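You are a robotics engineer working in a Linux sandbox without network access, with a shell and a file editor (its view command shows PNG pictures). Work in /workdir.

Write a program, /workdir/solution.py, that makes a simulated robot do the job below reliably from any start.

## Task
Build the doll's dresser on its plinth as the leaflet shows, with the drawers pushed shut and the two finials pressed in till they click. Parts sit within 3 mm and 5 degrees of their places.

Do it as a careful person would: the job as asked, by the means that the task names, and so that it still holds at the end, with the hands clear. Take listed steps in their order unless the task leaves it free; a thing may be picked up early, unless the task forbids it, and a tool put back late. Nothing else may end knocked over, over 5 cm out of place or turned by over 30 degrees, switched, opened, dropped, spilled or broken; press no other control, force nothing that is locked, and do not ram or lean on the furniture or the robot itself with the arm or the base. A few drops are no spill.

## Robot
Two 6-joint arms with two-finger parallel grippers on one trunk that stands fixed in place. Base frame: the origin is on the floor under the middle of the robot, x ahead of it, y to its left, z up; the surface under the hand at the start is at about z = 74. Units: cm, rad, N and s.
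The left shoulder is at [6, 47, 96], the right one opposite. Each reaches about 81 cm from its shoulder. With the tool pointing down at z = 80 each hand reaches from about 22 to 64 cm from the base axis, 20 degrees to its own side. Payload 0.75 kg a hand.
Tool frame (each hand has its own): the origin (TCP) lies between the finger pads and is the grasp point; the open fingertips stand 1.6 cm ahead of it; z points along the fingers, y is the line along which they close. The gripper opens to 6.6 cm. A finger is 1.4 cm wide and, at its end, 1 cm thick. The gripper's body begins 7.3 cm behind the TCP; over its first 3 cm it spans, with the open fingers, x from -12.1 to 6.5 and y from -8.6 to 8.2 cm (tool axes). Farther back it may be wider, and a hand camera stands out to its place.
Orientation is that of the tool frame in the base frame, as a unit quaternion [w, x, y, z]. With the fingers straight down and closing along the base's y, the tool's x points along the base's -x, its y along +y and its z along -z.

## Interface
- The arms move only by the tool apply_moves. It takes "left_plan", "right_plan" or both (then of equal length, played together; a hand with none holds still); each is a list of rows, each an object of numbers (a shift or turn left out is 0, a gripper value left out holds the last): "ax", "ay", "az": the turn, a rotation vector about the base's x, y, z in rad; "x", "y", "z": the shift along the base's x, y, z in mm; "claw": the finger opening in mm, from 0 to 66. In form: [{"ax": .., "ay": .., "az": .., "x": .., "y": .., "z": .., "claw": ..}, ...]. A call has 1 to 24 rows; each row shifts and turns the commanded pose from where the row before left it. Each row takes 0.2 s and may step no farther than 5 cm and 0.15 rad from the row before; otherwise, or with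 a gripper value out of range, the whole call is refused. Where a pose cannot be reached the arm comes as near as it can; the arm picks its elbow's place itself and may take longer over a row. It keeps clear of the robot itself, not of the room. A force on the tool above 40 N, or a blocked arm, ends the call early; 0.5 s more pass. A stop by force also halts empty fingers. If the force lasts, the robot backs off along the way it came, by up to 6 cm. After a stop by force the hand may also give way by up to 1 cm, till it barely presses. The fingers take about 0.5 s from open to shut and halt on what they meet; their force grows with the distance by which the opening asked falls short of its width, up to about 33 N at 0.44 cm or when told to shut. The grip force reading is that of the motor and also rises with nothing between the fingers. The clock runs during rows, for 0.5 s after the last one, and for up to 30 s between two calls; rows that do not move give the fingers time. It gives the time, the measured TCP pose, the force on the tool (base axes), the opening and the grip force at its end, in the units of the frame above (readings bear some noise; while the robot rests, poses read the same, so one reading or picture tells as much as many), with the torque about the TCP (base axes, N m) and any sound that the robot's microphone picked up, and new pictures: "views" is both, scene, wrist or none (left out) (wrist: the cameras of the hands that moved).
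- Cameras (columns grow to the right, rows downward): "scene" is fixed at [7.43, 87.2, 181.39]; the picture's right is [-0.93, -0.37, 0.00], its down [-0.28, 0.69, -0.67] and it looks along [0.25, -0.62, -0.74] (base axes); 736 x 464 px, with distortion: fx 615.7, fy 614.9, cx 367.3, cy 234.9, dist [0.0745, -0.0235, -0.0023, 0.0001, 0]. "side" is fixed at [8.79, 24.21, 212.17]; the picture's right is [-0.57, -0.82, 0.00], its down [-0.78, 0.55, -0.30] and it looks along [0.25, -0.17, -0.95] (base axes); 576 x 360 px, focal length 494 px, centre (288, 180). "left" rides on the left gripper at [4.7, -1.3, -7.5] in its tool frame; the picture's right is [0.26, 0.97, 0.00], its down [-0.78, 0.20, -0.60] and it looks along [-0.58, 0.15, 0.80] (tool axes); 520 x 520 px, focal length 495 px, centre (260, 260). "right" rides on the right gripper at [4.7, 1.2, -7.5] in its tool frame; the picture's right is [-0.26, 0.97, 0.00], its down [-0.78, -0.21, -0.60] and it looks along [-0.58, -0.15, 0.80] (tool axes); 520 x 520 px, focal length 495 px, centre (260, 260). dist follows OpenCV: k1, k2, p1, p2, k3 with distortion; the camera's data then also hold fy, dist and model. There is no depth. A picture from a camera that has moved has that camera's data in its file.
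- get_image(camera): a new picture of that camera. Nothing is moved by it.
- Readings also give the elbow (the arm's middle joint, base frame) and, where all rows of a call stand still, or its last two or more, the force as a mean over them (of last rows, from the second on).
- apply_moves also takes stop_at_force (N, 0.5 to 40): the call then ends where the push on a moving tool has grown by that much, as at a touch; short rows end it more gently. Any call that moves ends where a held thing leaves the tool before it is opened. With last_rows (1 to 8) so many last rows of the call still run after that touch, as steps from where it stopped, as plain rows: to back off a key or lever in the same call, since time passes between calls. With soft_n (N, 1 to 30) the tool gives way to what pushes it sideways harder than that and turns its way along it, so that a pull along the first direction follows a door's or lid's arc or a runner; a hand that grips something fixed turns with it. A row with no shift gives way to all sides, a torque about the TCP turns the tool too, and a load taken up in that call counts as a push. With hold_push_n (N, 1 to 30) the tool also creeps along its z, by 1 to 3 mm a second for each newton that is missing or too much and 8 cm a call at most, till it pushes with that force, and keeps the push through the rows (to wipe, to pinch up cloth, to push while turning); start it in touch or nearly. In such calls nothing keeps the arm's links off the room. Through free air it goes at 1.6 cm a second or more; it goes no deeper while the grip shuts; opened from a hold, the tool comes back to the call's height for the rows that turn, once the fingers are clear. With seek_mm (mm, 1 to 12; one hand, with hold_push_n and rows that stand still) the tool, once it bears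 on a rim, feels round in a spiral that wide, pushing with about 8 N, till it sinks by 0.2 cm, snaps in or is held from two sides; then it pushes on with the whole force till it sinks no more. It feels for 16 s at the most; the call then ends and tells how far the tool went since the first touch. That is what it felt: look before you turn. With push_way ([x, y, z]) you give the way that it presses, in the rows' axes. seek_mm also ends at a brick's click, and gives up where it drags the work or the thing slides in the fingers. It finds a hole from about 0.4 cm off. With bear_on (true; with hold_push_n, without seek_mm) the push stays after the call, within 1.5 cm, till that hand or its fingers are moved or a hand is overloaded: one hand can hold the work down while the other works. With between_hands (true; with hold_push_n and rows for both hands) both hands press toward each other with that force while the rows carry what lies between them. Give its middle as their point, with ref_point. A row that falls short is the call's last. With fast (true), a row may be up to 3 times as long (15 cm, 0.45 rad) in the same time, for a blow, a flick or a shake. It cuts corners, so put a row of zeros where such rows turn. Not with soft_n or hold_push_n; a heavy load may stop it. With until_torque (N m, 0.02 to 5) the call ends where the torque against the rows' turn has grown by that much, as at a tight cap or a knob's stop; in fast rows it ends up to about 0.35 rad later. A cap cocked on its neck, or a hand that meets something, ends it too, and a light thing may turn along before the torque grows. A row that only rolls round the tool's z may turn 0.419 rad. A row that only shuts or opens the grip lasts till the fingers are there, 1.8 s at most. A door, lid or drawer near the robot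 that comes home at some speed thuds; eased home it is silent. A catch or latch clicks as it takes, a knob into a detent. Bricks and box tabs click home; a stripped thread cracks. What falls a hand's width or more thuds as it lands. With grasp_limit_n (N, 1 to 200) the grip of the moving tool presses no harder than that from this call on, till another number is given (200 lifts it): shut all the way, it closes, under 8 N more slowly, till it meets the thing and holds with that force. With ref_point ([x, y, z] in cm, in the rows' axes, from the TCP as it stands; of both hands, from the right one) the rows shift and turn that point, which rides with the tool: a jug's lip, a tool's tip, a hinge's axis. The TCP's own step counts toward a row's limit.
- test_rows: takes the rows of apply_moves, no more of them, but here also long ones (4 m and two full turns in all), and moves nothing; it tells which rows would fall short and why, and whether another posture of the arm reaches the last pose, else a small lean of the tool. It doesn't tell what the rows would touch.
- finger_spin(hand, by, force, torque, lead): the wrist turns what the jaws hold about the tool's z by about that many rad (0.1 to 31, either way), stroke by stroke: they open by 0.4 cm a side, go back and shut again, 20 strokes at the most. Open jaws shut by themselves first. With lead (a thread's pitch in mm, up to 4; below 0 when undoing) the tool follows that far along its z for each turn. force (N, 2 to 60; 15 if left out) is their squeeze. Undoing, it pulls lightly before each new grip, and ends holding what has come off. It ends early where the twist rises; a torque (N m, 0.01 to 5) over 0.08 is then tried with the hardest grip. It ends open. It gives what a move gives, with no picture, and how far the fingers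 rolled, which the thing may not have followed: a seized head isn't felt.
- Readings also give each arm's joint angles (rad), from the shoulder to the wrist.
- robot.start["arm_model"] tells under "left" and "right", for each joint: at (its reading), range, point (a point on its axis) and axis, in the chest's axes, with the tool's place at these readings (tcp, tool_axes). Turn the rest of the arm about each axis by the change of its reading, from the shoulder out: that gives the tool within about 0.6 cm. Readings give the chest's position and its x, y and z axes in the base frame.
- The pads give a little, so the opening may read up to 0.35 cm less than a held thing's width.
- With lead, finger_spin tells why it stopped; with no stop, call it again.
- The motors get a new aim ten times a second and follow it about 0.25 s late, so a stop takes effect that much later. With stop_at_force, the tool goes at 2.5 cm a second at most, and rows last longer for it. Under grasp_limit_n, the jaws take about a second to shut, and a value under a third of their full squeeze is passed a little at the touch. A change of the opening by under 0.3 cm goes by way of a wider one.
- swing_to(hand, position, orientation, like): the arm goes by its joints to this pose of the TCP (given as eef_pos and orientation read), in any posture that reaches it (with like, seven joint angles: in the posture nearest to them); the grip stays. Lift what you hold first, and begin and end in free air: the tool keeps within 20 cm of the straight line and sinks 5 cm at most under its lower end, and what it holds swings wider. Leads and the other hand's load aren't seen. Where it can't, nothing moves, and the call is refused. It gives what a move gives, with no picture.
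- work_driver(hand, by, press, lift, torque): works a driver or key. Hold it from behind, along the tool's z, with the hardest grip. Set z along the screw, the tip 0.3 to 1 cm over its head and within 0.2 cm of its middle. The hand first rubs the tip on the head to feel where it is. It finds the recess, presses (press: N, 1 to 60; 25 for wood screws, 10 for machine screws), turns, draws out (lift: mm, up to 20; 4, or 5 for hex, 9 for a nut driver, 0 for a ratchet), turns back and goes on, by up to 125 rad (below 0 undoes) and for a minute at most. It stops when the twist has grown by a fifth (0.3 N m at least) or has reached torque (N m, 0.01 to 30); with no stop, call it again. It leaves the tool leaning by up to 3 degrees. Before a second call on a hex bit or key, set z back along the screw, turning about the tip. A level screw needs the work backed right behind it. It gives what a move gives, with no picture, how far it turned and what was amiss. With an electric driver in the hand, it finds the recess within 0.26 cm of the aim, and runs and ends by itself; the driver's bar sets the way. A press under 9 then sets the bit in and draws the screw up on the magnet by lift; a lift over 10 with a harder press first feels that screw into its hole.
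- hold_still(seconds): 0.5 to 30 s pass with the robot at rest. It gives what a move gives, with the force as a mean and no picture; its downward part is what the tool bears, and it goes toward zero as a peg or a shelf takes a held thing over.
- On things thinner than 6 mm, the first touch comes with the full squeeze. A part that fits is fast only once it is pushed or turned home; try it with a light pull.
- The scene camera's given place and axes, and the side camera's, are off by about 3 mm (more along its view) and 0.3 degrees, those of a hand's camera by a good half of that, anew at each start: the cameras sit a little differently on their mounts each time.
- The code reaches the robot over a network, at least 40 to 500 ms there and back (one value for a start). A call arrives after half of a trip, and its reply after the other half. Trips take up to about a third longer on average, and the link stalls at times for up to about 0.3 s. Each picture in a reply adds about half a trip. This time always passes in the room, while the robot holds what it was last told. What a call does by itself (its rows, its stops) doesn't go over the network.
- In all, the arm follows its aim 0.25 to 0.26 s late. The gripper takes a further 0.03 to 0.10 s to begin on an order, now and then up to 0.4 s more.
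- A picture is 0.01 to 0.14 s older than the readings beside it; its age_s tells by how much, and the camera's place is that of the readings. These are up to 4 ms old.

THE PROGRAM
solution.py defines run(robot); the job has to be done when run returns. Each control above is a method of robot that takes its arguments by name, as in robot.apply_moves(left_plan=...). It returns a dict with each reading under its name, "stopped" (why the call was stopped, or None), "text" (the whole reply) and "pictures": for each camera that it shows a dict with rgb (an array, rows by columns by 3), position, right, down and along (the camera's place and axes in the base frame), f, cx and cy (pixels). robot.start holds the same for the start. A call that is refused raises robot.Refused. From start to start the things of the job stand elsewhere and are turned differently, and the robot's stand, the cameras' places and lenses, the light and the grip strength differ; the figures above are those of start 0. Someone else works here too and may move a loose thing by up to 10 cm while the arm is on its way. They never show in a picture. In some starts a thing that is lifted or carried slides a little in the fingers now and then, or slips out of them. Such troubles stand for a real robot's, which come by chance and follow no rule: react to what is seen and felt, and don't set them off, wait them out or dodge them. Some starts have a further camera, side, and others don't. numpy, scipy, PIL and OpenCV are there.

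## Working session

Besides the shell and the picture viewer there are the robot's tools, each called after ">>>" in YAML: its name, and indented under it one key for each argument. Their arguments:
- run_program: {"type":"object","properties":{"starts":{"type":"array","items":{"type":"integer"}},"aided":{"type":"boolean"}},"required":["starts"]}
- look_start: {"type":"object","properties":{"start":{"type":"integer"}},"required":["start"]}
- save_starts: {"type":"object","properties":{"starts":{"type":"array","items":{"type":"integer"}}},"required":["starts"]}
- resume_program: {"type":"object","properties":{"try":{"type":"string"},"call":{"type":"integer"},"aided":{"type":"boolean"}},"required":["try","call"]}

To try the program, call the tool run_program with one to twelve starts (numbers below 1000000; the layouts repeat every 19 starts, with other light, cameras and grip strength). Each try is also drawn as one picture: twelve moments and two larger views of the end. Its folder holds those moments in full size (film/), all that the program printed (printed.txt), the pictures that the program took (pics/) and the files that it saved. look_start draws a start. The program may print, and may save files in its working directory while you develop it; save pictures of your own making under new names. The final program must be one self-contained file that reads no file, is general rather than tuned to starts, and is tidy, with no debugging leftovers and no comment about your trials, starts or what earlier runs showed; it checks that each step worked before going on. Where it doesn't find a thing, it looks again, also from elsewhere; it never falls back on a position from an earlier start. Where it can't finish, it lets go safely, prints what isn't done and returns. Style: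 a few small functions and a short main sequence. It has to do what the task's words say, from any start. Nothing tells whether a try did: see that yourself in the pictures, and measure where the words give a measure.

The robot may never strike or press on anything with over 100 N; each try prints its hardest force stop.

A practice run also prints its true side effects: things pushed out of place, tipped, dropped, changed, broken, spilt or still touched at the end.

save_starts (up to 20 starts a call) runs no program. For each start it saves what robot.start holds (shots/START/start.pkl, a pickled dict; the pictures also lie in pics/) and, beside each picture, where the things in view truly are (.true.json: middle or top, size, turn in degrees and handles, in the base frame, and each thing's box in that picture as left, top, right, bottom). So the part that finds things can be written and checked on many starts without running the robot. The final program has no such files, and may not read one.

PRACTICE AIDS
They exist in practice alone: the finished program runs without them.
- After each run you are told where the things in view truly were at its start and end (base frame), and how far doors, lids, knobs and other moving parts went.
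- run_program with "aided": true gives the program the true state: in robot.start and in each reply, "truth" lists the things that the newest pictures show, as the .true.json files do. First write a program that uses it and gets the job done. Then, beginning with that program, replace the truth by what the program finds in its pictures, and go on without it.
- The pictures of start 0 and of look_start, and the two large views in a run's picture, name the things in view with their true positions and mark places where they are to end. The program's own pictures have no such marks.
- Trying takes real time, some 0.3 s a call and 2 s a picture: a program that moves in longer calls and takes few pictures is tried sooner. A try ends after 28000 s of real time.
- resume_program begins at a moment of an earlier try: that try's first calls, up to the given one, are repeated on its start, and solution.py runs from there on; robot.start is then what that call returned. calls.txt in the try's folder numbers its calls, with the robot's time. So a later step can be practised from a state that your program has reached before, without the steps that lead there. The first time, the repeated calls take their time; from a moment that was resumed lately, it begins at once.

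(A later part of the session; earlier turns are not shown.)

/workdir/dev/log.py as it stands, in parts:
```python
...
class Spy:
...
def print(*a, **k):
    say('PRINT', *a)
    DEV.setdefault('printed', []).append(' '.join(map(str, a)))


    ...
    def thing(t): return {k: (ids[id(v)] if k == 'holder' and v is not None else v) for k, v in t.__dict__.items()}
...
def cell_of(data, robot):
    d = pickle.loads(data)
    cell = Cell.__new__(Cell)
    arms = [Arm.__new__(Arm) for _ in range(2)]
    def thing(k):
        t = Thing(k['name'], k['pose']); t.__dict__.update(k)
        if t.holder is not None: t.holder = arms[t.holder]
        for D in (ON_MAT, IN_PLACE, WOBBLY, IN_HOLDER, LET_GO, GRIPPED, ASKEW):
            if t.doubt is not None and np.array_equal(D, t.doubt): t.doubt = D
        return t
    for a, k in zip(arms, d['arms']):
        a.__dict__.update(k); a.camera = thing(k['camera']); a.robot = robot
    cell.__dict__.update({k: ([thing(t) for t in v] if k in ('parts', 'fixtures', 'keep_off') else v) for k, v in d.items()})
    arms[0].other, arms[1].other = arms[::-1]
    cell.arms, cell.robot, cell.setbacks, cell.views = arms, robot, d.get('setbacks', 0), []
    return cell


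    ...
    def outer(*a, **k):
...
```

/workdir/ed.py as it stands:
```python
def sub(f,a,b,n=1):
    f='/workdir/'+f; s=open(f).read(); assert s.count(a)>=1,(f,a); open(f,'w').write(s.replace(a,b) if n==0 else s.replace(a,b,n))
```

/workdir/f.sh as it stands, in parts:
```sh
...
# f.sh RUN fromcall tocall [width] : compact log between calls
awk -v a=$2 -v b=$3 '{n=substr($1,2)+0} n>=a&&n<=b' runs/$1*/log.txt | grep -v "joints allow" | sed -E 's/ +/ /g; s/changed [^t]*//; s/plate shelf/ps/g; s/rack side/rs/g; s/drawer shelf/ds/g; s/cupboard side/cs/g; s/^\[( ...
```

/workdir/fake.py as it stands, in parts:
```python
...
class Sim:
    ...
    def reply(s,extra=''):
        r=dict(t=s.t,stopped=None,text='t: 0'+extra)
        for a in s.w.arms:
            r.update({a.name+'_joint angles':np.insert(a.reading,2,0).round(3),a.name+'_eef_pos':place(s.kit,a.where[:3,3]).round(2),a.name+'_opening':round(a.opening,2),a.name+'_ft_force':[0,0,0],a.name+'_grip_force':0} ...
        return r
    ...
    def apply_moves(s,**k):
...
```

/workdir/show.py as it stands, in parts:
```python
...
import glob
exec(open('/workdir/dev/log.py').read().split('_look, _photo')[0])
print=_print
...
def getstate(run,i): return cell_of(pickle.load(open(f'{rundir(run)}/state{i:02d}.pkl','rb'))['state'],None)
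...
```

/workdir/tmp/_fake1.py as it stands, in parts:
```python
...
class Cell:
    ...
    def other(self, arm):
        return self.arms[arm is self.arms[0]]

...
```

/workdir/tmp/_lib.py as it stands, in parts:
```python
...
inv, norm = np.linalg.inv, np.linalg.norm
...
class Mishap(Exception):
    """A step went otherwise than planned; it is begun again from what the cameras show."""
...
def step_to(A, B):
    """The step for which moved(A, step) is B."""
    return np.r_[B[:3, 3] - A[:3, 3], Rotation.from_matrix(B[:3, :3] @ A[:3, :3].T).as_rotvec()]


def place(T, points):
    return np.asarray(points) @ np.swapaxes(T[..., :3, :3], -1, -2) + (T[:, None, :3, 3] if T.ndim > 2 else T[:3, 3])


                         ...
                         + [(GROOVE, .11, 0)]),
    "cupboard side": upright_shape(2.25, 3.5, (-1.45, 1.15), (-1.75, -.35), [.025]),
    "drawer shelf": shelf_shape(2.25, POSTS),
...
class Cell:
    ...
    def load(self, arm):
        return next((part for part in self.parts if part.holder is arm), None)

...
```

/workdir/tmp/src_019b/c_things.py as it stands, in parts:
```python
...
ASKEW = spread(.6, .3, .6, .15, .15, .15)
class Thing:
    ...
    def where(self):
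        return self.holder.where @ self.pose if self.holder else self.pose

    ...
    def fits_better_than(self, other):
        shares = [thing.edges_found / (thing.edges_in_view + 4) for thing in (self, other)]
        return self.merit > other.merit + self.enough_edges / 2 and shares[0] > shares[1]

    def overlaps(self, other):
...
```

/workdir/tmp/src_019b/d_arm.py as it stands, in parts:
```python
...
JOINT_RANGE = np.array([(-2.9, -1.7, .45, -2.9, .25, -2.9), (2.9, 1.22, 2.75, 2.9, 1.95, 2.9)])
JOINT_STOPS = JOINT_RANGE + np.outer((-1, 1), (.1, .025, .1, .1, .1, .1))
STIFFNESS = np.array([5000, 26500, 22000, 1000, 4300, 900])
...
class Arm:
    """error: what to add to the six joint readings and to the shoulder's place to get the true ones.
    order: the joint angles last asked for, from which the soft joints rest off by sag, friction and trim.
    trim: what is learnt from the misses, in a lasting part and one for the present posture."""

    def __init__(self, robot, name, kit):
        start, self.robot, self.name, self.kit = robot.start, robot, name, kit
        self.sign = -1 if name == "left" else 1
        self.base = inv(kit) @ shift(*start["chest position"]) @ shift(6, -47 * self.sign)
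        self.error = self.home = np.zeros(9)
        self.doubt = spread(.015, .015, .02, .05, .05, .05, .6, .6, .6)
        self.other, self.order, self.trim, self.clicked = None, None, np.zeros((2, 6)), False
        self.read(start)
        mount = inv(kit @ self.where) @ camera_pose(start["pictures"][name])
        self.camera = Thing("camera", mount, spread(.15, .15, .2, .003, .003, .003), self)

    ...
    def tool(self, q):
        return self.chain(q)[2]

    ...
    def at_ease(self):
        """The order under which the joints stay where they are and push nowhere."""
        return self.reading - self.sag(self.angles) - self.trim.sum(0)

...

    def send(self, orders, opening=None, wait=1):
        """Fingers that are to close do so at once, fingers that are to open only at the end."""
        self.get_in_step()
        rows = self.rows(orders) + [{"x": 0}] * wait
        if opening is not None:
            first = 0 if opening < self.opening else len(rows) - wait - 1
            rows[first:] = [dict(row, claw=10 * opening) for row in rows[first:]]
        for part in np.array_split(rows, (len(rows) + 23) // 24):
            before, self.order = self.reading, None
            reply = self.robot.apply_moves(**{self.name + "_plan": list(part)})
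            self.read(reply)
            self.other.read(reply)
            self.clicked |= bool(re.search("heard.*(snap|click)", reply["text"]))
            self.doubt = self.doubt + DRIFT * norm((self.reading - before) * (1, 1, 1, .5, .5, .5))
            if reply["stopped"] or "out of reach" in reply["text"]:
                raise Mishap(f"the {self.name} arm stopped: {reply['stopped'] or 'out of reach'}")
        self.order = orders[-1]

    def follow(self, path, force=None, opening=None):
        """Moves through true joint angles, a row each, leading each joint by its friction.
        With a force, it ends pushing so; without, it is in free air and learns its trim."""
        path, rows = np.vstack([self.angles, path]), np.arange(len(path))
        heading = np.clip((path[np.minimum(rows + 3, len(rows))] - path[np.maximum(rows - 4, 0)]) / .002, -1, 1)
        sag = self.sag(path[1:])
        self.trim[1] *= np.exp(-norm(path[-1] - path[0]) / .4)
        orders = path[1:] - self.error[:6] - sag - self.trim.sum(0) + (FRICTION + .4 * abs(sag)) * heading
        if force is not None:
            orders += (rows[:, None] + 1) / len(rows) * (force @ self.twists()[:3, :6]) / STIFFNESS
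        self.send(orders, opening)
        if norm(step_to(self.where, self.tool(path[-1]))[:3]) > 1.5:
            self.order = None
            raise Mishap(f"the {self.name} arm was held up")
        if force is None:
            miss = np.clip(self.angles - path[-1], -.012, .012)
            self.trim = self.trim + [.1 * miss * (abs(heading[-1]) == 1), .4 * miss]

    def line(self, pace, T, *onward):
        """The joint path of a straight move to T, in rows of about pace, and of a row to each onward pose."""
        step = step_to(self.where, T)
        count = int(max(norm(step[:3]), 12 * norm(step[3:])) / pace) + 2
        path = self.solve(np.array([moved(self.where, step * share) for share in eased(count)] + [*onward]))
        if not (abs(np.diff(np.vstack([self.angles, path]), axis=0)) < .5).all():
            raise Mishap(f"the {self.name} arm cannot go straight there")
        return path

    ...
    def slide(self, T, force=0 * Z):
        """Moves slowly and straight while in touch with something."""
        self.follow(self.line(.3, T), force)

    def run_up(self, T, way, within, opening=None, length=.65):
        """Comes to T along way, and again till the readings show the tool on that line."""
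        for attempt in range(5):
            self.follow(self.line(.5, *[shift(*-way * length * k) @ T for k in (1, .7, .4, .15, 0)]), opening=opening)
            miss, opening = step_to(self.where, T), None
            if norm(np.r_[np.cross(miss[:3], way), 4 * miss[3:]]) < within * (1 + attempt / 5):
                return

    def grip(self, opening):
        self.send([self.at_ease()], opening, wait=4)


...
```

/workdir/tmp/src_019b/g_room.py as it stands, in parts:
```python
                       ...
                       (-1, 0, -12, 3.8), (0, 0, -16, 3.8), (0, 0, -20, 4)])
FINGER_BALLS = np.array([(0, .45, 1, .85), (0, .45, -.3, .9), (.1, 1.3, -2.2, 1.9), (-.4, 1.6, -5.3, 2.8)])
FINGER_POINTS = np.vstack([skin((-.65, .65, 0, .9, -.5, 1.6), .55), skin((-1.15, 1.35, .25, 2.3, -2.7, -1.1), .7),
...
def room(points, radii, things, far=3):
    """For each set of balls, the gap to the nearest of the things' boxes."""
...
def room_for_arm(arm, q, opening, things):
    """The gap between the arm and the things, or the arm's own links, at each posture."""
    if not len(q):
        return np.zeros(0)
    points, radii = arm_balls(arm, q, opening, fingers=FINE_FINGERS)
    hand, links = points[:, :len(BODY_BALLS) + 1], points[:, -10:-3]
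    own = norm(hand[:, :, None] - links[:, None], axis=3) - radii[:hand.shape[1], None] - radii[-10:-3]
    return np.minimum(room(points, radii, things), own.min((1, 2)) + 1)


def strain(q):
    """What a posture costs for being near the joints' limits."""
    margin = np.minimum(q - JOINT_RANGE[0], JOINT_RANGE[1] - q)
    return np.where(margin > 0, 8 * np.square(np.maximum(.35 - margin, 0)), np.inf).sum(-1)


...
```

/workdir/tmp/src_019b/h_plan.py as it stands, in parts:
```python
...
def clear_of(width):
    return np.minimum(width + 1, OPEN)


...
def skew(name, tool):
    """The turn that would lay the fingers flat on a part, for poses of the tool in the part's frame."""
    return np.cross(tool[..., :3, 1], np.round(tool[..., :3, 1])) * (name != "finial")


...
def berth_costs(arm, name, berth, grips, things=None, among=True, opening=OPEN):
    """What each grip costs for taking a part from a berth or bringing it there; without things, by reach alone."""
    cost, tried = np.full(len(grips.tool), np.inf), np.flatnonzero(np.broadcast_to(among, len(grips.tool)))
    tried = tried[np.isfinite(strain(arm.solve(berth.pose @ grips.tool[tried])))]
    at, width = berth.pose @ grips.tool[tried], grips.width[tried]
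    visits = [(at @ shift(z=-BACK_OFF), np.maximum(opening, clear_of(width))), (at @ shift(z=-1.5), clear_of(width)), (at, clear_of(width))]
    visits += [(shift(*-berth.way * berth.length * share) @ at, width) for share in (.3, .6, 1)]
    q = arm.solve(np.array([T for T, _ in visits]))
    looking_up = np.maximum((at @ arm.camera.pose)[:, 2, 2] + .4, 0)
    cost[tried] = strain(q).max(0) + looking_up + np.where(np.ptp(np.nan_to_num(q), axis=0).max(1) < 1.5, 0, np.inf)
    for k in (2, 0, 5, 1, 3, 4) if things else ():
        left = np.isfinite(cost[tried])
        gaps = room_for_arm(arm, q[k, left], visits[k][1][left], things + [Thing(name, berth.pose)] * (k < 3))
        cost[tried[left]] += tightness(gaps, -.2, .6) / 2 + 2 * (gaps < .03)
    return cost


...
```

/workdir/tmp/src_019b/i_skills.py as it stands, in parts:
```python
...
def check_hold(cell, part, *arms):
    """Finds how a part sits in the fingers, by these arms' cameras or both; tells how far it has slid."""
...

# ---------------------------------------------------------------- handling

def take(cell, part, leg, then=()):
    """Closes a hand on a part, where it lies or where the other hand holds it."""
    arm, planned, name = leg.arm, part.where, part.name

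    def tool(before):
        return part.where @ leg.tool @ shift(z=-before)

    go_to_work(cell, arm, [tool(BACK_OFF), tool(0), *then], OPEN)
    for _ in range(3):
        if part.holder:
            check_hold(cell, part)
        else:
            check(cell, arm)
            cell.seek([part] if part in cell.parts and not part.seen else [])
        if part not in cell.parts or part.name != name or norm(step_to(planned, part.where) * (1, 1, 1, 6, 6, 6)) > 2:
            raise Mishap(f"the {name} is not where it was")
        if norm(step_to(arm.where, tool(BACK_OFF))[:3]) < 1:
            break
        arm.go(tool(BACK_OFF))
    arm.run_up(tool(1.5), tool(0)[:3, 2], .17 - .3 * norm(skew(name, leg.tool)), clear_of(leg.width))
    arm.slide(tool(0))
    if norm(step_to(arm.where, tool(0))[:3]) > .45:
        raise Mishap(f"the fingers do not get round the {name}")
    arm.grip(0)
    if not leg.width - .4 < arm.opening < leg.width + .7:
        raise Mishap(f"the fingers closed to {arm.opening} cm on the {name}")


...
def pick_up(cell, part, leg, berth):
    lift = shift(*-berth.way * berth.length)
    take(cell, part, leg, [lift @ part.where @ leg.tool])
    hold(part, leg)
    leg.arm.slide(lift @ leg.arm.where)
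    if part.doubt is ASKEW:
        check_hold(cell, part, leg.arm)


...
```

```bash
cd /workdir && cat > tmp/e4.py <<'EOF'
from ed import sub
sub('src/d_arm.py','JOINT_STOPS = JOINT_RANGE + np.outer((-1, 1), (.1, .025, .1, .1, .1, .1))','JOINT_STOPS = np.array([(-3, -1.725, .2, -3, .15, -3), (3, 1.245, 2.85, 3, 2.05, 3)])')
sub('src/d_arm.py','''    trim: what is learnt from the misses, in a lasting part and one for the present posture."""''','''    trim: what is learnt from the misses, in a lasting part and one for the present posture.
    snags: the tool's poses at which the hand has met something unforeseen."""''')
sub('src/d_arm.py','''        self.other, self.order, self.trim, self.clicked = None, None, np.zeros((2, 6)), False
''','''        self.other, self.order, self.trim, self.snags, self.clicked = None, None, np.zeros((2, 6)), [], False
''')
sub('src/d_arm.py','''    def send(self, orders, opening=None, wait=1):''','''    def snag(self, what):
        self.order, self.trim = None, self.trim * [[1], [0]]
        self.snags.append(self.where)
        return Mishap(f"the {self.name} arm {what}")

    def dislike(self, T):
        """What tool poses cost for being like those at which the hand has snagged."""
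        return sum(3 * np.exp(-np.square((T - snag)[:, :3] / (.35, .35, .35, 6)).sum((1, 2))) for snag in self.snags)

    def send(self, orders, opening=None, wait=1, **options):''')
sub('src/d_arm.py','''self.robot.apply_moves(**{self.name + "_plan": list(part)})''','''self.robot.apply_moves(**{self.name + "_plan": list(part)}, **options)''')
sub('src/d_arm.py','''                raise Mishap(f"the {self.name} arm stopped: {reply['stopped'] or 'out of reach'}")''','''                raise self.snag(f"stopped: {reply['stopped'] or 'out of reach'}")''')
sub('src/d_arm.py','''            self.order = None
            raise Mishap(f"the {self.name} arm was held up")
''','''            raise self.snag("was held up")
''')
sub('src/d_arm.py','''        if not (abs(np.diff(np.vstack([self.angles, path]), axis=0)) < .5).all():
''','''        path = np.vstack([path[:-1][np.isfinite(path[:-1, 0])], path[-1]])
        if not (abs(np.diff(np.vstack([self.angles, path]), axis=0)) < .5).all():
''')
sub('src/d_arm.py','''            if norm(np.r_[np.cross(miss[:3], way), 4 * miss[3:]]) < within * (1 + attempt / 5):
''','''            if norm(miss[:3]) > (.7 if attempt else 1):
                raise self.snag("does not get there")
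            if norm(np.r_[np.cross(miss[:3], way), 4 * miss[3:]]) < within * (1 + attempt / 5):
''')
sub('src/d_arm.py','''    def grip(self, opening):
        self.send([self.at_ease()], opening, wait=4)''','''    def grip(self, opening, **options):
        self.send([self.at_ease()], opening, wait=4, **options)''')
sub('src/g_room.py','''FINGER_BALLS = np''','''RAIL_RIM = np.array([(x, y, z) for x, z in ((3, -7.7), (3, -8.7), (3, -9.7), (-2.9, -7.7), (-2.9, -9.7))
                     for y in np.linspace(-8, 8, 15)])
FINGER_BALLS = np''')
sub('src/g_room.py','''    return np.minimum(room(points, radii, things), own.min((1, 2)) + 1)''','''    points, radii = np.hstack([points, place(arm.tool(q), RAIL_RIM)]), np.r_[radii, [.6] * len(RAIL_RIM)]
    return np.minimum(room(points, radii, things), own.min((1, 2)) + 1)''')
sub('src/h_plan.py','''    cost[tried] = strain(q).max(0) + looking_up + np.where(''','''    cost[tried] = strain(q).max(0) + looking_up + arm.dislike(at) + np.where(''')
sub('src/i_skills.py','''    arm.run_up(tool(1.5), tool(0)[:3, 2], .17 - .3 * norm(skew(name, leg.tool)), clear_of(leg.width))
    arm.slide(tool(0))
    if norm(step_to(arm.where, tool(0))[:3]) > .45:
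        raise Mishap(f"the fingers do not get round the {name}")
    arm.grip(0)
''','''    askew = norm(skew(name, leg.tool))
    may_jam = askew > .06 and leg.width < 1
    arm.run_up(tool(1.5), tool(0)[:3, 2], .17 - .3 * askew, clear_of(leg.width + may_jam))
    arm.slide(tool(0))
    if norm(step_to(arm.where, tool(0))[:3]) > .45:
        raise arm.snag(f"does not get its fingers round the {name}")
    arm.grip(0, grasp_limit_n=GENTLY if may_jam else FIRMLY)
''')
sub('src/i_skills.py','''    if part.doubt is ASKEW:
        check_hold(cell, part, leg.arm)''','''    if part.doubt is ASKEW:
        leg.arm.grip(0, grasp_limit_n=FIRMLY)
        check_hold(cell, part, leg.arm)''')
sub('src/i_skills.py','''# ---------------------------------------------------------------- handling

''','''# ---------------------------------------------------------------- handling

GENTLY, FIRMLY = 8, 200


''')
sub('src/c_things.py','''        shares = [thing.edges_found / (thing.edges_in_view + 4) for thing in (self, other)]
        return self.merit > other.merit + self.enough_edges / 2 and shares[0] > shares[1]
''','''        """Whether this pose of a thing is clearly the truer; it needs more edges if none speak against the other."""
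        shares = [thing.edges_found / (thing.edges_in_view + 4) for thing in (self, other)]
        refuted = other.edges_in_view - other.edges_found > self.enough_edges / 2
        return self.merit > other.merit + self.enough_edges * (.5 if refuted else 4) and shares[0] > shares[1] + .1
''')
sub('dev/log.py','''a.__dict__.update(k); a.camera''','''a.snags = []; a.__dict__.update(k); a.camera''')
EOF
PYTHONPATH=. python3 tmp/e4.py && cat tmp/t2.py && cat > tmp/t83.py <<'EOF'
import sys,re,glob,numpy as np
# distribution of run_up misses
import pickle
sys.path.insert(0,'/workdir')
from show import *
first=[];later=[]
for d in sorted(glob.glob('runs/019*')):
    M=pickle.load(open(d+'/moves.pkl','rb')); c=getstate(d[5:],1); prev=None
    for m in M:
        if m[0]!='move': prev=None; continue
        _,name,start,path,order,reading,error,force,trim,phase,F=m
        if force is None and phase in('take','pass_gate','press'):
            a=c.arms[name=='right']; e=norm(a.tool(path[-1])[:3,3]-a.tool(reading+error[:6])[:3,3])
            (later if prev is not None and np.allclose(prev,path[-1]) else first).append((e,d[-2:],phase))
        prev=path[-1]
for L in (first,later):
    e=np.array([x[0] for x in L]); print(len(e),np.percentile(e,[50,90,99]),[(round(x[0],2),*x[1:]) for x in sorted(L)[::-1][:22]])
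EOF
python3 tmp/t83.py
```

```text
import sys,os; sys.path.insert(0,'/workdir'); os.environ['OMP_NUM_THREADS']='1'; os.environ['OPENBLAS_NUM_THREADS']='1'
from lib import *
def mkcell(s):
    c=Cell(Fake(load(s)),shift(*origin(s)))
    for t in truth(s):
        if 'doll' in t['name']: c.parts.append(Thing(t['name'].replace('doll ',''),shift(*(np.array(t['centre'])-origin(s)+(0,0,.03)))@turn(Z,t['yaw']+90),ON_MAT))
    return c
def desc(P,leg):
    T=P@leg.tool; sp=place(leg.tool,PAD)
    f=lambda v:','.join(f'{x+0:.1f}'.replace('0.','.').replace('-.0','0').replace('.0','0') if abs(x)<1 else f'{x:.1f}' for x in v)
    return f"{leg.arm.name[0].upper()}[{leg.width} @{f(sp)} z{f(leg.tool[:3,2])}]"
def sim(s):
    c=mkcell(s); lines=[]
    for i,step in enumerate(STEPS):
        t=time.time(); out=''; first=None
        for _ in range(9):
            try: pl=choose(c,step)
            except Mishap as e: out+=' FAIL '+str(e); p=loose(c,step.name)[0]; break
            cost,p,leg,nxt=pl; first=first if first is not None else cost
            if p.name!=step.name or (isinstance(nxt,Berth) and p not in [q for q in loose(c,step.name)]):
                out+=f' ASIDE {p.name} {p.pose[:2,3].round(0)}->{nxt.pose[:2,3].round(0)} '; p.expect(nxt.pose,ON_MAT); first=None; continue
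            if not p.holder: out+=desc(p.where,leg); hold(p,leg); continue
            hold(p,leg)
            if nxt is None: break
            if isinstance(nxt,Leg): out+=' >hand> '+desc(p.where,nxt); hold(p,nxt)
            else: out+=f' >down {nxt.pose[:2,3].round(0)} up{nxt.pose[2,:3].round(0)}> '; p.expect(nxt.pose,ON_MAT)
        else: out+=' LOOP'
        p.expect(step.goal,IN_PLACE); p.goal=step.goal
        if ALL or first is None or first>2.5 or 'FAIL' in out or '>' in out: lines.append(f'{s} {i} {step.name:13s} {first or 0:.1f} {out} ({time.time()-t:.0f}s)')
    return '\n'.join(lines)
ALL='-a' in sys.argv
if __name__=='__main__':
    with multiprocessing.Pool(2) as P:
        for r in P.imap(sim,[int(a) for a in sys.argv[1:] if a[0]!='-']): print(r,flush=True)
664 [0.12 0.26 0.59] [(np.float64(1.41), '44', 'take'), (np.float64(1.31), '43', 'take'), (np.float64(1.1), '43', 'take'), (np.float64(0.88), '53', 'pass_gate'), (np.float64(0.79), '40', 'pass_gate'), (np.float64(0.63), '56', 'pass_gate'), (np.float64(0.62), '43', 'pass_gate'), (np.float64(0.57), '45', 'pass_gate'), (np.float64(0.55), '43', 'pass_gate'), (np.float64(0.54), '56', 'pass_gate'), (np.float64(0.47), '53', 'pass_gate'), (np.float64(0.46), '40', 'pass_gate'), (np.float64(0.46), '42', 'pass_gate'), (np.float64(0.44), '38', 'take'), (np.float64(0.44), '56', 'pass_gate'), (np.float64(0.43), '40', 'pass_gate'), (np.float64(0.43), '38', 'press'), (np.float64(0.43), '53', 'pass_gate'), (np.float64(0.42), '43', 'pass_gate'), (np.float64(0.42), '44', 'take'), (np.float64(0.42), '47', 'pass_gate'), (np.float64(0.41), '38', 'take')]
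398 [0.14 0.4  1.39] [(np.float64(1.46), '44', 'take'), (np.float64(1.46), '44', 'take'), (np.float64(1.43), '44', 'take'), (np.float64(1.41), '44', 'take'), (np.float64(1.39), '53', 'pass_gate'), (np.float64(1.28), '43', 'take'), (np.float64(1.24), '43', 'take'), (np.float64(1.16), '43', 'take'), (np.float64(1.14), '43', 'take'), (np.float64(1.04), '43', 'take'), (np.float64(1.04), '43', 'take'), (np.float64(0.99), '43', 'take'), (np.float64(0.98), '53', 'pass_gate'), (np.float64(0.96), '43', 'take'), (np.float64(0.81), '53', 'pass_gate'), (np.float64(0.75), '53', 'pass_gate'), (np.float64(0.56), '53', 'pass_gate'), (np.float64(0.56), '44', 'pass_gate'), (np.float64(0.54), '44', 'take'), (np.float64(0.51), '44', 'take'), (np.float64(0.51), '44', 'pass_gate'), (np.float64(0.51), '38', 'pass_gate')]
```

```bash
cd /workdir && sed -i 's/> (.7 if attempt else 1)/> (.65 if attempt else 1)/' src/d_arm.py && time python3 tmp/t2.py 0 1 2 3 4 6 7 18 > tmp/plan1.txt; cut -c1-210 tmp/plan1.txt | sed 's/cupboard side/cs/; s/  */ /g'
```

```text
0 3 drawer shelf 11.2 R[4.5 @0,-3.1,.4 z0,.3,-10] >down [-17. 2.] up[0. 0. 1.]> L[4.5 @0,3.1,.5 z0,-.1,-10] (4s)
0 4 worktop 4.1 R[5.8 @0,-6.0,0 z0,.7,-.7] (1s)
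0 9 blue drawer 3.5 R[5.5 @-.7,0,.5 z.2,0,-10] >down [-17. -4.] up[0. 0. 1.]> L[5.5 @-1.2,0,.5 z.4,0,-.9] (8s)
0 12 plate shelf 7.7 R[2.4 @0,-4.8,0 z0,.1,-10] >hand> L[0.6 @-.9,1.5,0 z1.0,0,0] (2s)
0 13 plate shelf 4.0 L[2.4 @0,4.8,0 z0,-.2,-10] >hand> R[0.6 @-.5,0,0 z.9,.5,0] (2s)
0 15 finial 4.5 R[1.4 @0,0,.3 z.2,.9,-.4] (15s)
1 3 drawer shelf 6.1 R[4.5 @0,-4.4,0 z0,.7,-.7] >hand> L[4.5 @0,1.5,0 z0,-.2,-10] (1s)
1 7 red drawer 3.5 L[5.5 @.6,0,.5 z0,0,-1.0] >down [-17. 3.] up[0. 0. 1.]> L[5.5 @-1.2,0,.5 z.3,0,-10] (8s)
1 9 blue drawer 3.5 L[5.5 @.6,0,.5 z0,0,-1.0] >down [-17. -4.] up[0. 0. 1.]> L[5.5 @-1.2,0,.5 z.4,0,-.9] (8s)
1 12 plate shelf 7.7 R[2.4 @0,-4.8,0 z0,.1,-10] >hand> L[0.6 @-.9,1.5,0 z1.0,0,0] (3s)
1 13 plate shelf 3.9 L[2.4 @0,4.8,0 z0,-.2,-10] >hand> R[0.6 @-.5,0,0 z.9,.5,0] (3s)
1 15 finial 2.8 R[1.4 @0,0,.3 z.8,0,-.6] (10s)
2 7 red drawer 3.5 L[5.5 @.6,0,.5 z0,0,-1.0] >down [-17. 4.] up[0. 0. 1.]> L[5.5 @-1.2,0,.5 z.3,0,-10] (8s)
2 12 plate shelf 7.7 R[2.4 @0,-4.8,0 z0,.1,-10] >hand> L[0.6 @-.9,1.5,0 z1.0,0,0] (3s)
2 13 plate shelf 3.9 L[2.4 @0,4.8,0 z0,-.2,-10] >hand> R[0.6 @-.5,0,0 z.9,.5,0] (2s)
3 3 drawer shelf 13.9 L[4.5 @0,3.1,.4 z0,-.5,-.9] >hand> R[4.5 @0,-4.8,0 z0,10,-.1] >hand> L[4.5 @0,2.1,0 z0,-.2,-10] (3s)
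3 4 worktop 4.8 R[5.8 @0,-6.0,0 z0,.6,-.8] >hand> L[5.8 @0,0,0 z0,-.8,-.6] (1s)
3 7 red drawer 3.5 L[5.5 @.6,0,.5 z0,0,-1.0] >down [-17. -4.] up[0. 0. 1.]> L[5.5 @-1.2,0,.5 z.3,0,-10] (8s)
3 8 blue drawer 3.5 R[5.5 @-.7,0,.5 z.4,0,-.9] >down [-17. -4.] up[0. 0. 1.]> L[5.5 @-1.2,0,.5 z.4,0,-.9] (10s)
3 9 blue drawer 3.5 R[5.5 @-.7,0,.5 z.4,0,-.9] >down [-17. -4.] up[0. 0. 1.]> L[5.5 @-1.2,0,.5 z.4,0,-.9] (5s)
3 12 plate shelf 7.7 R[2.4 @0,-4.8,0 z0,.1,-10] >hand> L[0.6 @-.9,1.5,0 z1.0,0,0] (2s)
3 13 plate shelf 4.7 L[2.4 @0,1.5,0 z0,-.2,-10] >hand> R[0.6 @-.5,-3.0,0 z.8,.6,0] (2s)
3 15 finial 9.3 R[1.4 @0,0,.1 z.9,0,-.5] >down [-17. -7.] up[-1. 0. 0.]> L[1.4 @0,0,0 z10,0,-.1] (96s)
3 16 finial 3.2 R[1.4 @0,0,.3 z.8,0,-.6] (3s)
4 4 worktop 3.1 L[5.8 @0,0,.3 z0,-.7,-.7] (1s)
4 8 blue drawer 3.5 R[5.5 @-1.2,0,.5 z.5,0,-.9] >down [-17. -4.] up[0. 0. 1.]> L[5.5 @-1.2,0,.5 z.4,0,-.9] (14s)
4 9 blue drawer 3.5 R[5.5 @-1.2,0,.5 z.5,0,-.9] >down [-17. -4.] up[0. 0. 1.]> L[5.5 @-1.2,0,.5 z.4,0,-.9] (6s)
4 12 plate shelf 7.7 R[2.4 @0,-4.8,0 z0,.1,-10] >hand> L[0.6 @-.9,1.5,0 z1.0,0,0] (3s)
4 13 plate shelf 4.9 L[2.4 @0,1.5,0 z0,-.2,-10] >hand> R[0.6 @-.5,-3.0,0 z.7,.7,0] (2s)
4 15 finial 4.0 L[1.4 @0,0,.3 z.4,-.6,-.7] (31s)
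4 16 finial 3.0 R[1.4 @0,0,.3 z.9,0,-.5] (5s)
6 3 drawer shelf 16.4 R[4.5 @0,-4.4,0 z0,.7,-.7] >hand> L[4.5 @0,1.5,0 z0,-.4,-.9] (1s)
6 4 worktop 14.4 R[5.8 @0,-6.0,0 z.3,.7,-.7] >hand> L[5.8 @0,0,0 z0,-.8,-.6] (23s)
6 5 back panel 8.9 L[0.5 @0,-3.8,6.8 z.1,-.8,-.6] (3s)
6 7 red drawer 3.5 L[5.5 @.6,0,.5 z0,0,-1.0] >down [-17. -4.] up[0. 0. 1.]> L[5.5 @-1.2,0,.5 z.3,0,-10] (7s)
6 8 blue drawer 3.7 R[5.5 @-1.2,0,.5 z.5,0,-.9] >down [-17. -4.] up[-1. 0. 0.]> L[5.5 @-1.2,0,.5 z.4,0,-.9] (10s)
6 9 blue drawer 3.7 R[5.5 @-1.2,0,.5 z.5,0,-.9] >down [-17. -4.] up[-1. 0. 0.]> L[5.5 @-1.2,0,.5 z.4,0,-.9] (5s)
6 10 rack side 7.3 L[0.6 @-.3,0,2.7 z.2,0,-10] >hand> R[0.6 @.3,0,-2.5 z-1.0,0,0] >hand> L[0.6 @-.3,0,2.7 z.6,0,-.8] (5s)
6 12 plate shelf 7.7 R[2.4 @0,-4.8,0 z0,.1,-10] >hand> L[0.6 @-.9,1.5,0 z1.0,0,0] (2s)
6 13 plate shelf 6.8 L[2.4 @0,0,0 z0,0,-1.0] >hand> R[2.4 @0,4.8,0 z0,-10,.2] >hand> L[0.6 @-.5,0,0 z10,.2,0] (5s)
6 15 finial 9.2 R[1.4 @0,0,.1 z.5,0,-.9] >down [-17. -7.] up[-1. 0. 0.]> L[1.4 @0,0,0 z10,0,-.1] (75s)
6 16 finial 9.6 R[1.4 @0,0,.1 z.7,0,-.7] >down [-17. -7.] up[-1. 0. 0.]> L[1.4 @0,0,0 z10,0,-.1] (20s)
7 3 drawer shelf 16.2 R[4.5 @0,-4.4,0 z0,.7,-.7] >hand> L[4.5 @0,1.5,0 z0,-.4,-.9] (1s)
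7 6 red drawer 2.9 L[5.5 @-1.2,0,.5 z.8,0,-.6] (4s)
7 7 red drawer 5.9 L[5.5 @.6,0,.5 z0,0,-1.0] >down [-17. 5.] up[0. 0. 1.]> L[5.5 @-1.2,0,.5 z.8,0,-.6] (6s)
7 10 rack side 3.7 L[0.6 @.3,0,2.7 z-.4,0,-.9] >hand> R[0.6 @-.3,0,-2.5 z10,0,-.2] (4s)
7 12 plate shelf 7.8 R[2.4 @0,-4.8,0 z0,.1,-10] >hand> L[0.6 @-.9,1.5,0 z1.0,0,0] (2s)
7 13 plate shelf 3.9 L[2.4 @0,4.8,0 z0,-.2,-10] >hand> R[0.6 @-.5,0,0 z.9,.5,0] (2s)
7 15 finial 2.8 R[1.4 @0,0,.3 z.1,.8,-.6] (7s)
18 3 drawer shelf 9.6 R[4.5 @0,-4.4,0 z0,.7,-.7] >hand> L[4.5 @0,2.1,0 z0,-.3,-10] (1s)
18 4 worktop 9.3 R[5.8 @0,-6.0,0 z.1,.7,-.7] >hand> L[5.8 @0,0,0 z0,-.8,-.6] (42s)
18 5 back panel 5.6 L[0.5 @0,3.8,3.0 z.1,-.9,-.5] (1s)
18 8 blue drawer 3.6 R[5.5 @-.7,0,.5 z.3,0,-10] >down [-17. -4.] up[-1. 0. 0.]> L[5.5 @-1.2,0,.5 z.9,0,-.5] (10s)
18 9 blue drawer 3.5 R[5.5 @-1.2,0,.5 z.3,0,-10] >down [-17. -4.] up[0. 0. 1.]> L[5.5 @-1.2,0,.5 z.3,0,-10] (6s)
18 12 plate shelf 7.8 R[2.4 @0,-4.8,0 z0,.1,-10] >hand> L[0.6 @-.9,1.5,0 z1.0,0,0] (2s)
18 13 plate shelf 4.5 L[2.4 @0,4.8,0 z0,-.2,-10] >hand> R[0.6 @-.5,0,0 z.9,.5,0] (1s)
18 14 cornice 4.7 R[3.7 @0,0,0 z0,.4,-.9] >hand> L[3.7 @0,4.7,0 z0,-10,-.2] (1s)
18 15 finial 8.9 R[1.4 @0,0,.1 z.4,0,-.9] >down [-17. -1.] up[-1. 0. 0.]> L[1.4 @0,0,0 z10,0,-.1] (89s)
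18 16 finial 3.0 R[1.4 @0,0,.3 z.9,0,-.5] (2s)
real	6m40.554s
user	11m45.757s
sys	0m29.163s
```

```bash
cd /workdir && for s in 53 41; do echo == $s; awk '/STEP 15/{f=1} f' runs/019_start$s/log.txt | grep -v " move " | sed -E 's/ +/ /g; s/changed [^t]*//; s/^\[([0-9]+) [0-9]+s\]/\1/; s/true-est/T/' | cut -c1-170 | head -64; done
```

```text
== 53
659 === STEP 15 finial
659 take finial at [ 0.5 -30.8 1.8] right w1.4 at [0. 0. 0.3] z[ 0.81 0. -0.59] cam[-0.6 0. -0.8]
661 look115 r +1.7 -3.0 -1.1|-0.4 +0.7 -0.0 all 171/188
661 finial 30/39 at [ 0.5 -30.79 1.8 ] [-0.1 0. 0. ] T +0.0 -0.1 -0.0 yaw 0 tilt 0
665 fit_in finial to [ 0.8 -4. 19.1]
670 look116 l +1.5 +0.5 -0.1|-0.3 -0.1 +0.2 r -4.2 +2.2 -1.6|-0.2 +0.2 +0.4 all 732/869
670 finial 10/18 togo 2.09 off -2.6 +1.3 +21.0|+0.2 -0.3 +0.3 T +0.6 -0.3 +0.0 yaw 40 tilt 1
670 pass_gate 0.9
heard: snap' 
673 let_go 
676 seat 
678 look117 l -0.1 -0.1 -0.0|-0.0 -0.0 -0.1 r -0.2 +0.4 -0.1|+0.1 -0.0 -0.0 all 684/884 MISSED plate shelf 29/103
678 finial 29/39 togo 0.01 off +0.4 +0.1 +0.2|+0.1 +0.2 -0.0 T -0.4 -1.1 +0.8 yaw 40 tilt 0
678 === STEP 16 finial
678 inspect 
678 view_dresser 
682 look118 l -0.7 +1.5 -0.7|+0.3 -0.0 +0.0 r +0.5 -1.2 -0.1|-0.1 -0.2 -0.4 all 1928/2243
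682 finial 9/12 at [ 0.81 -4.03 19.12] [0.1 0. 0. ] T -0.1 -0.7 +0.8 yaw 40 tilt 0
682 mate plate shelf [ 0.8 0. 12.15] 192/203 off -1.2 -0.4 -0.8|-0.1 -0.9 +0.2 T -0.8 -0.6 +0.3 yaw 0 tilt 0
682 REFOUND plate shelf 96/179 -> 150/204 by -6.9 +1.3 +1.1|-0.1 +0.8 -0.1 T +7.2 -1.6 -1.3 yaw 0 tilt 0
682 search ['finial'] -> []
682 search ['finial'] -> []
682 seat 
684 look119 l -0.6 -0.1 -0.3|-0.0 +0.0 -0.1 r -0.2 +1.2 +2.5|+0.3 -0.2 +0.1 all 1957/2231
684 plate shelf 108/178 at [ 0.3 -0.06 14.96] [-0.1 0.6 -0. ] T +5.0 +0.6 -0.6 yaw 0 tilt 0
684 mate plate shelf [ 0.8 0. 12.15] 192/204 off -1.3 -0.6 -1.1|-0.1 -1.1 +0.2 T -0.7 -0.4 +0.6 yaw 0 tilt 0
684 view_dresser 
688 look120 l +0.6 +0.3 +0.4|+0.1 -0.1 +0.1 r +0.3 -0.9 -2.5|-0.3 +0.1 -0.1 all 1874/2165 MISSED cornice 29/89
688 plate shelf 48/126 at [ 0.43 0.07 14.97] [-0. 0.7 -0. ] T +3.7 -0.7 -0.7 yaw 0 tilt 0
688 mate plate shelf [ 0.8 0. 12.15] 188/202 off -1.1 -0.5 -0.8|-0.1 -1.0 +0.1 T -0.9 -0.5 +0.3 yaw 0 tilt 0
688 search ['finial', 'plate shelf'] -> ['plate shelf [ 0.59 0.08 14.94] [-0. -0. 1.] T +2.1 -0.8 -0.4 yaw 0 tilt 0']
688 search ['finial'] -> []
688 MISHAP in seat the plate shelf is not in its joints
688 PRINT Trying again: the plate shelf is not in its joints.
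688 === STEP 13 plate shelf
688 recover 
688 inspect 
688 view_dresser 
692 look121 l -0.0 -0.1 +0.0|-0.0 +0.0 +0.0 r -0.1 -0.3 -0.5|-0.1 +0.1 -0.1 all 1944/2217
692 seat 
694 look122 l -0.3 +0.3 -0.8|+0.0 +0.1 +0.0 r -0.4 +0.2 +0.9|+0.1 -0.0 +0.0 all 1901/2190
694 plate shelf 70/150 togo 0.08 off -1.1 +0.2 -0.3|-0.1 +0.2 +0.1 T +1.1 -0.2 -0.2 yaw 0 tilt 0
694 mate plate shelf [ 0.8 0. 12.15] 187/202 off -1.2 -0.5 -0.9|-0.1 -1.0 +0.2 T -0.8 -0.5 +0.4 yaw 0 tilt 0
694 view_dresser 
698 look123 l +0.1 -0.3 +0.7|-0.0 -0.1 -0.1 r +0.2 -0.2 -0.9|-0.1 -0.0 +0.0 all 1911/2212 MISSED cornice 30/93
698 plate shelf 80/153 togo 0.03 off -0.7 +0.4 -0.1|-0.1 +0.3 -0.0 T +0.7 -0.4 -0.4 yaw 0 tilt 0
698 mate plate shelf [ 0.8 0. 12.15] 195/204 off -1.2 -0.2 -0.7|-0.1 -0.9 +0.2 T -0.8 -0.8 +0.2 yaw 0 tilt 0
698 REFOUND plate shelf 80/153 -> 185/298 by -21.0 -0.1 -1.0|+0.0 -3.1 +0.1 T +21.6 -0.2 +0.7 yaw 0 tilt 0
698 MISHAP in seat the plate shelf is not in its joints
698 PRINT Trying again: the plate shelf is not in its joints.
698 recover 
700 look_down_on -7 22
702 look124 l -0.4 -1.3 +0.3|-0.0 -0.1 +0.1 all 568/632
702 plate shelf 0/0 togo 0.10 off -1.0 +0.0 +0.0|+0.0 +0.0 +0.0 T +1.0 +0.0 -0.5 yaw 0 tilt 0
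702 search ['finial'] -> []
702 look_down_on -7 -24
704 look125 r +1.7 +0.2 +0.6|+0.5 -0.1 +0.1 all 321/488
704 plate shelf 0/0 togo 0.10 off -1.0 +0.0 +0.0|+0.0 +0.0 +0.0 T +1.0 +0.0 -0.5 yaw 0 tilt 0
704 search ['finial'] -> []
704 look_down_on -9 3
706 look126 l +0.3 +0.2 -0.6|+0.1 +0.1 +0.1 all 760/879
706 plate shelf 0/0 togo 0.10 off -1.0 -0.0 +0.0|+0.0 +0.0 -0.0 T +1.0 +0.0 -0.5 yaw 0 tilt 0
706 mate plate shelf [ 0.8 0. 12.15] 72/72 off -1.5 -0.6 -0.6|-0.6 -0.6 +0.1 T -0.5 -0.4 +0.1 yaw 0 tilt 0
706 search ['finial'] -> []
== 41
673 === STEP 15 finial
673 take finial at [ 0.5 -30.8 1.8] right w1.4 at [0. 0. 0.3] z[ 0.81 0. -0.59] cam[-0.6 0. -0.8]
675 look118 r +3.3 +1.9 +1.0|+0.1 -0.2 +0.3 all 174/207
675 finial 38/50 at [ 0.52 -30.8 1.81] [ 0. 0. -0.] T -0.2 -0.0 -0.1 yaw 0 tilt 0
680 fit_in finial to [ 0.8 -4. 19.1]
685 look119 l +0.0 +0.6 -1.4|-0.1 +0.0 +0.0 r -4.8 +1.1 -2.3|-0.1 +0.8 +0.2 all 994/1089
685 finial 22/40 togo 2.00 off -3.1 +2.0 +20.0|+0.5 +0.9 +0.3 T +1.1 +0.0 +0.0 yaw 41 tilt 0
685 REFOUND finial 22/40 -> 25/39 by -0.4 -0.1 +0.5|-0.1 -3.5 +0.1 T +0.5 -0.3 -0.0 yaw 41 tilt 0
685 pass_gate 0.9
heard: snap' 
687 let_go 
690 seat 
692 look120 l -0.1 +0.1 -0.2|-0.0 +0.1 -0.0 r -0.4 -0.2 -0.2|-0.1 -0.1 +0.0 all 1031/1155
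692 finial 38/50 togo 0.02 off -0.2 +0.1 +0.4|-0.2 +0.1 -0.0 T +1.2 -0.1 +0.6 yaw 41 tilt 0
692 === STEP 16 finial
692 take finial at [ 6. -30.8 1.8] right w1.4 at [0. 0. 0.1] z[ 0.87 -0. -0.5 ] cam[-0.5 0. -0.9]
694 look121 r +1.0 +1.4 +0.3|+0.1 +0.1 +0.5 all 127/161
694 finial 21/33 at [ 5.94 -30.83 1.79] [-0.2 0. 0. ] T -50.4 +268.3 +174.1 yaw 41 tilt 0
698 lay_down [-17. -7. 0.72] [[-0.0, 0.5, -0.9], [-0.0, -0.9, -0.5], [-1.0, 0.0, 0.0]]
702 look122 r +2.2 -0.7 -0.2|-0.2 -0.3 +0.1 all 34/83
702 finial 27/76 at [-16.59 -6.81 4.36] [ 110. 28.9 -111. ] T +170.9 +26.1 +148.4 yaw 41 tilt 0
702 MISHAP in lay_down the finial is not to be seen in the right hand
702 PRINT Trying again: the finial is not to be seen in the right hand.
702 recover 
704 look123 l +2.6 +1.7 -0.4|+0.1 -0.1 +0.6 r -1.3 -0.1 -4.8|-0.2 +0.3 +0.1 all 781/925
704 finial 37/90 at [-16.72 -6.82 3.9 ] [ 109.4 29. -111.2] T +172.2 +26.2 +153.0 yaw 41 tilt 0
708 look124 l -1.7 -1.6 +1.6|-0.6 +0.0 -0.5 r +0.2 +0.4 +0.7|+0.2 +0.1 -0.1 all 319/461
708 finial 41/101 at [-16.75 -6.75 3.89] [ 109.6 29.1 -110.8] T +172.5 +25.5 +153.1 yaw 41 tilt 0
708 put_aside 
708 lay_down [-17. -30. 1.64] [[0.5, -0.3, 0.8], [0.2, 0.9, 0.3], [-0.9, -0.0, 0.5]]
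713 let_go 
716 take finial at [-16.96 -29.99 1.64] left w1.4 at [0. 0. 0.6] z[ 0.75 -0.63 -0.21] cam[ 0.2 -0.1 1. ]
721 look125 l +5.5 -1.7 +6.1|-0.8 -0.4 +0.4 all 67/140 MISSED finial 0/73
721 finial 0/73 at [-16.89 -30.01 1.64] [-10.1 58.6 17.7] T +173.9 +258.1 +175.6 yaw 41 tilt 0
721 search ['finial'] -> []
721 MISHAP in take the finial is not where it was
721 PRINT Trying again: the finial is not where it was.
721 recover 
724 look_down_on -7 22
726 look126 l -2.8 -0.7 -3.3|+0.0 +0.4 -0.3 all 577/631
726 search ['finial'] -> []
726 look_down_on -7 -24
728 look127 r +3.7 -1.0 +1.4|-0.4 +0.1 +0.6 all 307/463
728 search ['finial'] -> []
728 look_down_on -9 3
730 look128 l +1.1 +0.6 +1.7|+0.0 -0.0 +0.1 all 823/914
730 search ['finial'] -> []
730 look_down_on -7 -8
732 look129 l -0.3 +0.2 +1.3|+0.0 +0.1 +0.1 all 601/713
732 search ['finial'] -> []
732 look_down_on 4 20
734 look130 l +0.7 +0.1 -2.5|-0.1 +0.1 +0.0 all 330/365
734 search ['finial'] -> []
734 look_down_on 4 -20
736 look131 r -0.1 +1.3 +1.1|+0.2 +0.1 +0.0 all 245/338
736 search ['finial'] -> []
736 look_down_on -18 26
738 look132 l +0.1 +0.1 -0.2|+0.1 -0.1 -0.2 all 452/486
738 search ['finial'] -> []
738 look_down_on -18 -26
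740 look133 r -0.2 -2.7 +0.3|-0.1 -0.4 +0.0 all 394/519
740 search ['finial'] -> ['finial [-16.1 -29.73 0.72] [63. 79. 79.] T +166.0 +255.3 +184.8 yaw 41 tilt 0']
740 take finial at [-16.1 -29.73 0.72] right w1.4 at [0. 0. 0.] z[ 0.05 -0.99 0.1 ] cam[-0. 0.1 1. ]
743 look134 r -1.0 +0.5 -1.1|-0.1 +0.2 +0.1 all 85/115
```

```bash
cd /workdir && n=$(grep -n "fit_in plate" runs/019_start38/log.txt | head -1 | cut -d: -f1); sed -n "$n,+52p" runs/019_start38/log.txt | sed -E 's/ +/ /g; s/changed [^t]*//; s/plate shelf/ps/g; s/rack side/rs/g; s/drawer shelf/ds/g; s/cupboard side/cs/g; s/^\[([0-9]+) [0-9]+s\]/\1/; s/true-est/T/; s/ F \[.*open/ o/' | cut -c1-140; grep -c "pass_gate 1.2" runs/019*/log.txt | tr '\n' ' '
```

```text
468 fit_in ps to [ 0.8 0. 12.15]
475 look81 l +0.6 -1.6 +1.0|-0.3 +0.1 -0.3 r -0.4 +0.0 +1.1|+0.0 -0.1 +0.1 all 644/790
475 ps 90/150 togo 3.38 off -31.5 -0.7 +2.0|-0.6 -0.9 +2.7 T +0.5 -0.3 -0.5 yaw 3 tilt 1
475 REFOUND ps 90/150 -> 95/144 by -0.2 +0.0 +0.1|+0.0 -0.0 +0.1 T +0.4 -0.5 -0.5 yaw 3 tilt 1
475 REFOUND rs 22/41 -> 28/43 by -0.4 -0.4 -0.1|+0.0 +0.3 -0.0 T +0.8 +0.3 +0.2 yaw -1 tilt 0
475 pass_gate 2.4
476 l move +3.9 +1.6 -0.7 miss +0.2 -1.0 -0.2|-0.3 +0.1 -0.3 o 0.49/24.2 
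477 l move -0.2 +1.0 +0.2 miss +0.2 +0.5 +0.4|-0.2 -0.3 +0.1 o 0.49/23.9 
478 l move +8.3 -0.5 -0.4 miss -1.2 -1.0 -0.3|-0.0 +0.0 -0.1 o 0.49/24.3 
480 look82 l -0.2 +0.0 -0.2|+0.1 -0.1 -0.0 r -0.0 +0.1 +0.2|-0.0 +0.0 +0.0 all 590/710
480 ps 84/137 togo 2.04 off -20.6 -0.7 +0.3|+0.2 -0.1 -0.1 T -0.4 -0.3 +0.2 yaw 0 tilt 1
480 REFOUND rs 25/44 -> 24/31 by -0.5 -0.6 +0.1|+0.3 +0.3 +0.1 T +0.6 +0.0 +0.0 yaw -1 tilt 1
480 pass_gate 1.2
481 l move +4.6 +0.7 +0.7 miss -0.7 -1.5 +0.2|+0.2 -0.2 -0.3 o 0.49/24.1 
482 l move +0.7 +1.5 -0.2 miss -1.0 +0.9 +0.2|-0.1 +0.3 +0.2 o 0.49/23.8 
483 l move +1.0 -0.9 -0.2 miss -0.7 +0.4 -0.2|+0.1 -0.3 -0.0 o 0.49/24.4 
484 l move +9.2 -0.4 +0.2 miss -1.2 -0.6 -0.6|+0.1 +0.1 -0.1 o 0.49/24.3 
486 look83 l -0.5 -0.3 +0.0|-0.0 -0.1 -0.0 r -0.2 +0.1 -0.4|-0.0 -0.0 +0.0 all 514/625
486 ps 101/129 togo 0.94 off -9.1 -0.9 +0.4|+0.1 +0.1 -0.1 T +0.1 -0.1 +0.1 yaw 0 tilt 1
486 mate rs [ 0.8 -6.2 13.4] 80/105 off +0.4 -0.7 +0.2|+1.5 +1.2 +0.2 T -0.4 -1.3 -0.2 yaw -1 tilt 2
487 l move +4.5 +0.8 +0.6 miss -0.7 -1.1 -0.2|-0.0 +0.0 -0.2 o 0.49/23.5 
489 look84 l -0.8 +0.4 -1.5|+0.1 +0.0 +0.1 r -1.1 +0.2 -1.1|-0.1 +0.0 +0.1 all 464/636
489 ps 77/122 togo 0.74 off -6.6 -0.4 -0.7|+0.1 +0.1 +0.1 T +1.6 -1.6 +1.2 yaw 0 tilt 1
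489 mate worktop [0. 0. 8.9] 187/209 off +1.3 -0.2 +0.1|+0.1 +2.4 -0.1 T +2.7 -0.8 +0.9 yaw -1 tilt 3
489 mate back panel [2.23 0. 8.9 ] 53/59 off +0.3 -1.9 +0.0|-0.2 +0.1 -0.1 T +3.4 +0.9 -0.0 yaw 0 tilt 2
489 mate rs [ 0.8 -6.2 13.4] 84/107 off +1.1 -2.2 +0.2|+2.0 +1.8 +0.5 T +2.9 +0.2 -0.2 yaw -1 tilt 3
489 mate rs [ 0.8 6.2 13.4] 3/24 off +0.6 -2.2 +0.0|-0.7 -0.3 +0.2 T +5.4 -0.8 -0.0 yaw -1 tilt 4
489 let_go 
491 l move -12.0 +0.7 +0.1 miss -0.3 -0.5 -0.9|+0.1 +0.1 -0.0 o 1.62/0.0 
492 l move -23.0 +1.4 +0.2 miss +0.2 -0.0 -0.4|+0.1 -0.1 +0.1 o 1.62/0.2 
492 seat 
494 look85 l +0.6 -0.5 +1.6|-0.0 -0.2 +0.0 r +0.9 -0.1 +1.0|+0.1 -0.1 -0.2 all 526/842 MISSED ps 17/185
494 ps 17/185 togo 0.42 off -4.8 +0.0 -0.1|-2.7 -0.1 +0.0 T -30.2 -6.0 -3.4 yaw 21 tilt 3
494 mate rs [ 0.8 -6.2 13.4] 70/93 off -0.9 +3.2 -0.1|-2.1 -0.8 +0.2 T -0.1 -1.2 +0.1 yaw 0 tilt 3
494 view_dresser 
499 look86 l +0.5 +0.5 +0.3|+0.0 +0.2 -0.1 r +0.4 -0.4 -0.8|+0.0 +0.3 -0.1 all 1667/2190 MISSED ps 21/242
499 ps 21/242 togo 0.59 off -6.7 +1.7 +0.1|-0.4 +0.1 -0.1 T -25.3 -2.7 -13.6 yaw 16 tilt 11
499 mate rs [ 0.8 -6.2 13.4] 90/108 off -1.8 +2.0 -0.0|-2.7 -1.0 +0.1 T -0.2 +0.0 +0.0 yaw 0 tilt 3
499 search ['ps'] -> []
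499 search ['ps'] -> []
499 MISHAP in seat the ps is not in its joints
499 PRINT Trying again: the ps is not in its joints.
499 recover 
499 look_down_on -7 22
501 look87 l -0.0 +0.4 -1.4|+0.2 +0.2 +0.1 all 528/608
501 search ['ps'] -> []
501 look_down_on -7 -24
503 look88 r +0.2 +0.7 +0.5|+0.1 +0.0 +0.0 all 702/830
503 search ['ps'] -> []
503 look_down_on -9 3
505 look89 l -0.3 +0.1 +1.3|-0.1 -0.1 +0.1 all 623/703
505 search ['ps'] -> []
505 look_down_on -7 -8
runs/019_start38/log.txt:1 runs/019_start39/log.txt:2 runs/019_start40/log.txt:2 runs/019_start41/log.txt:3 runs/019_start42/log.txt:0 runs/019_start43/log.txt:2 runs/019_start44/log.txt:0 runs/019_start45/log.txt:2 runs/019_start47/log.txt:0 runs/019_start53/log.txt:2 runs/019_start55/log.txt:1 runs/019_start56/log.txt:2 
```

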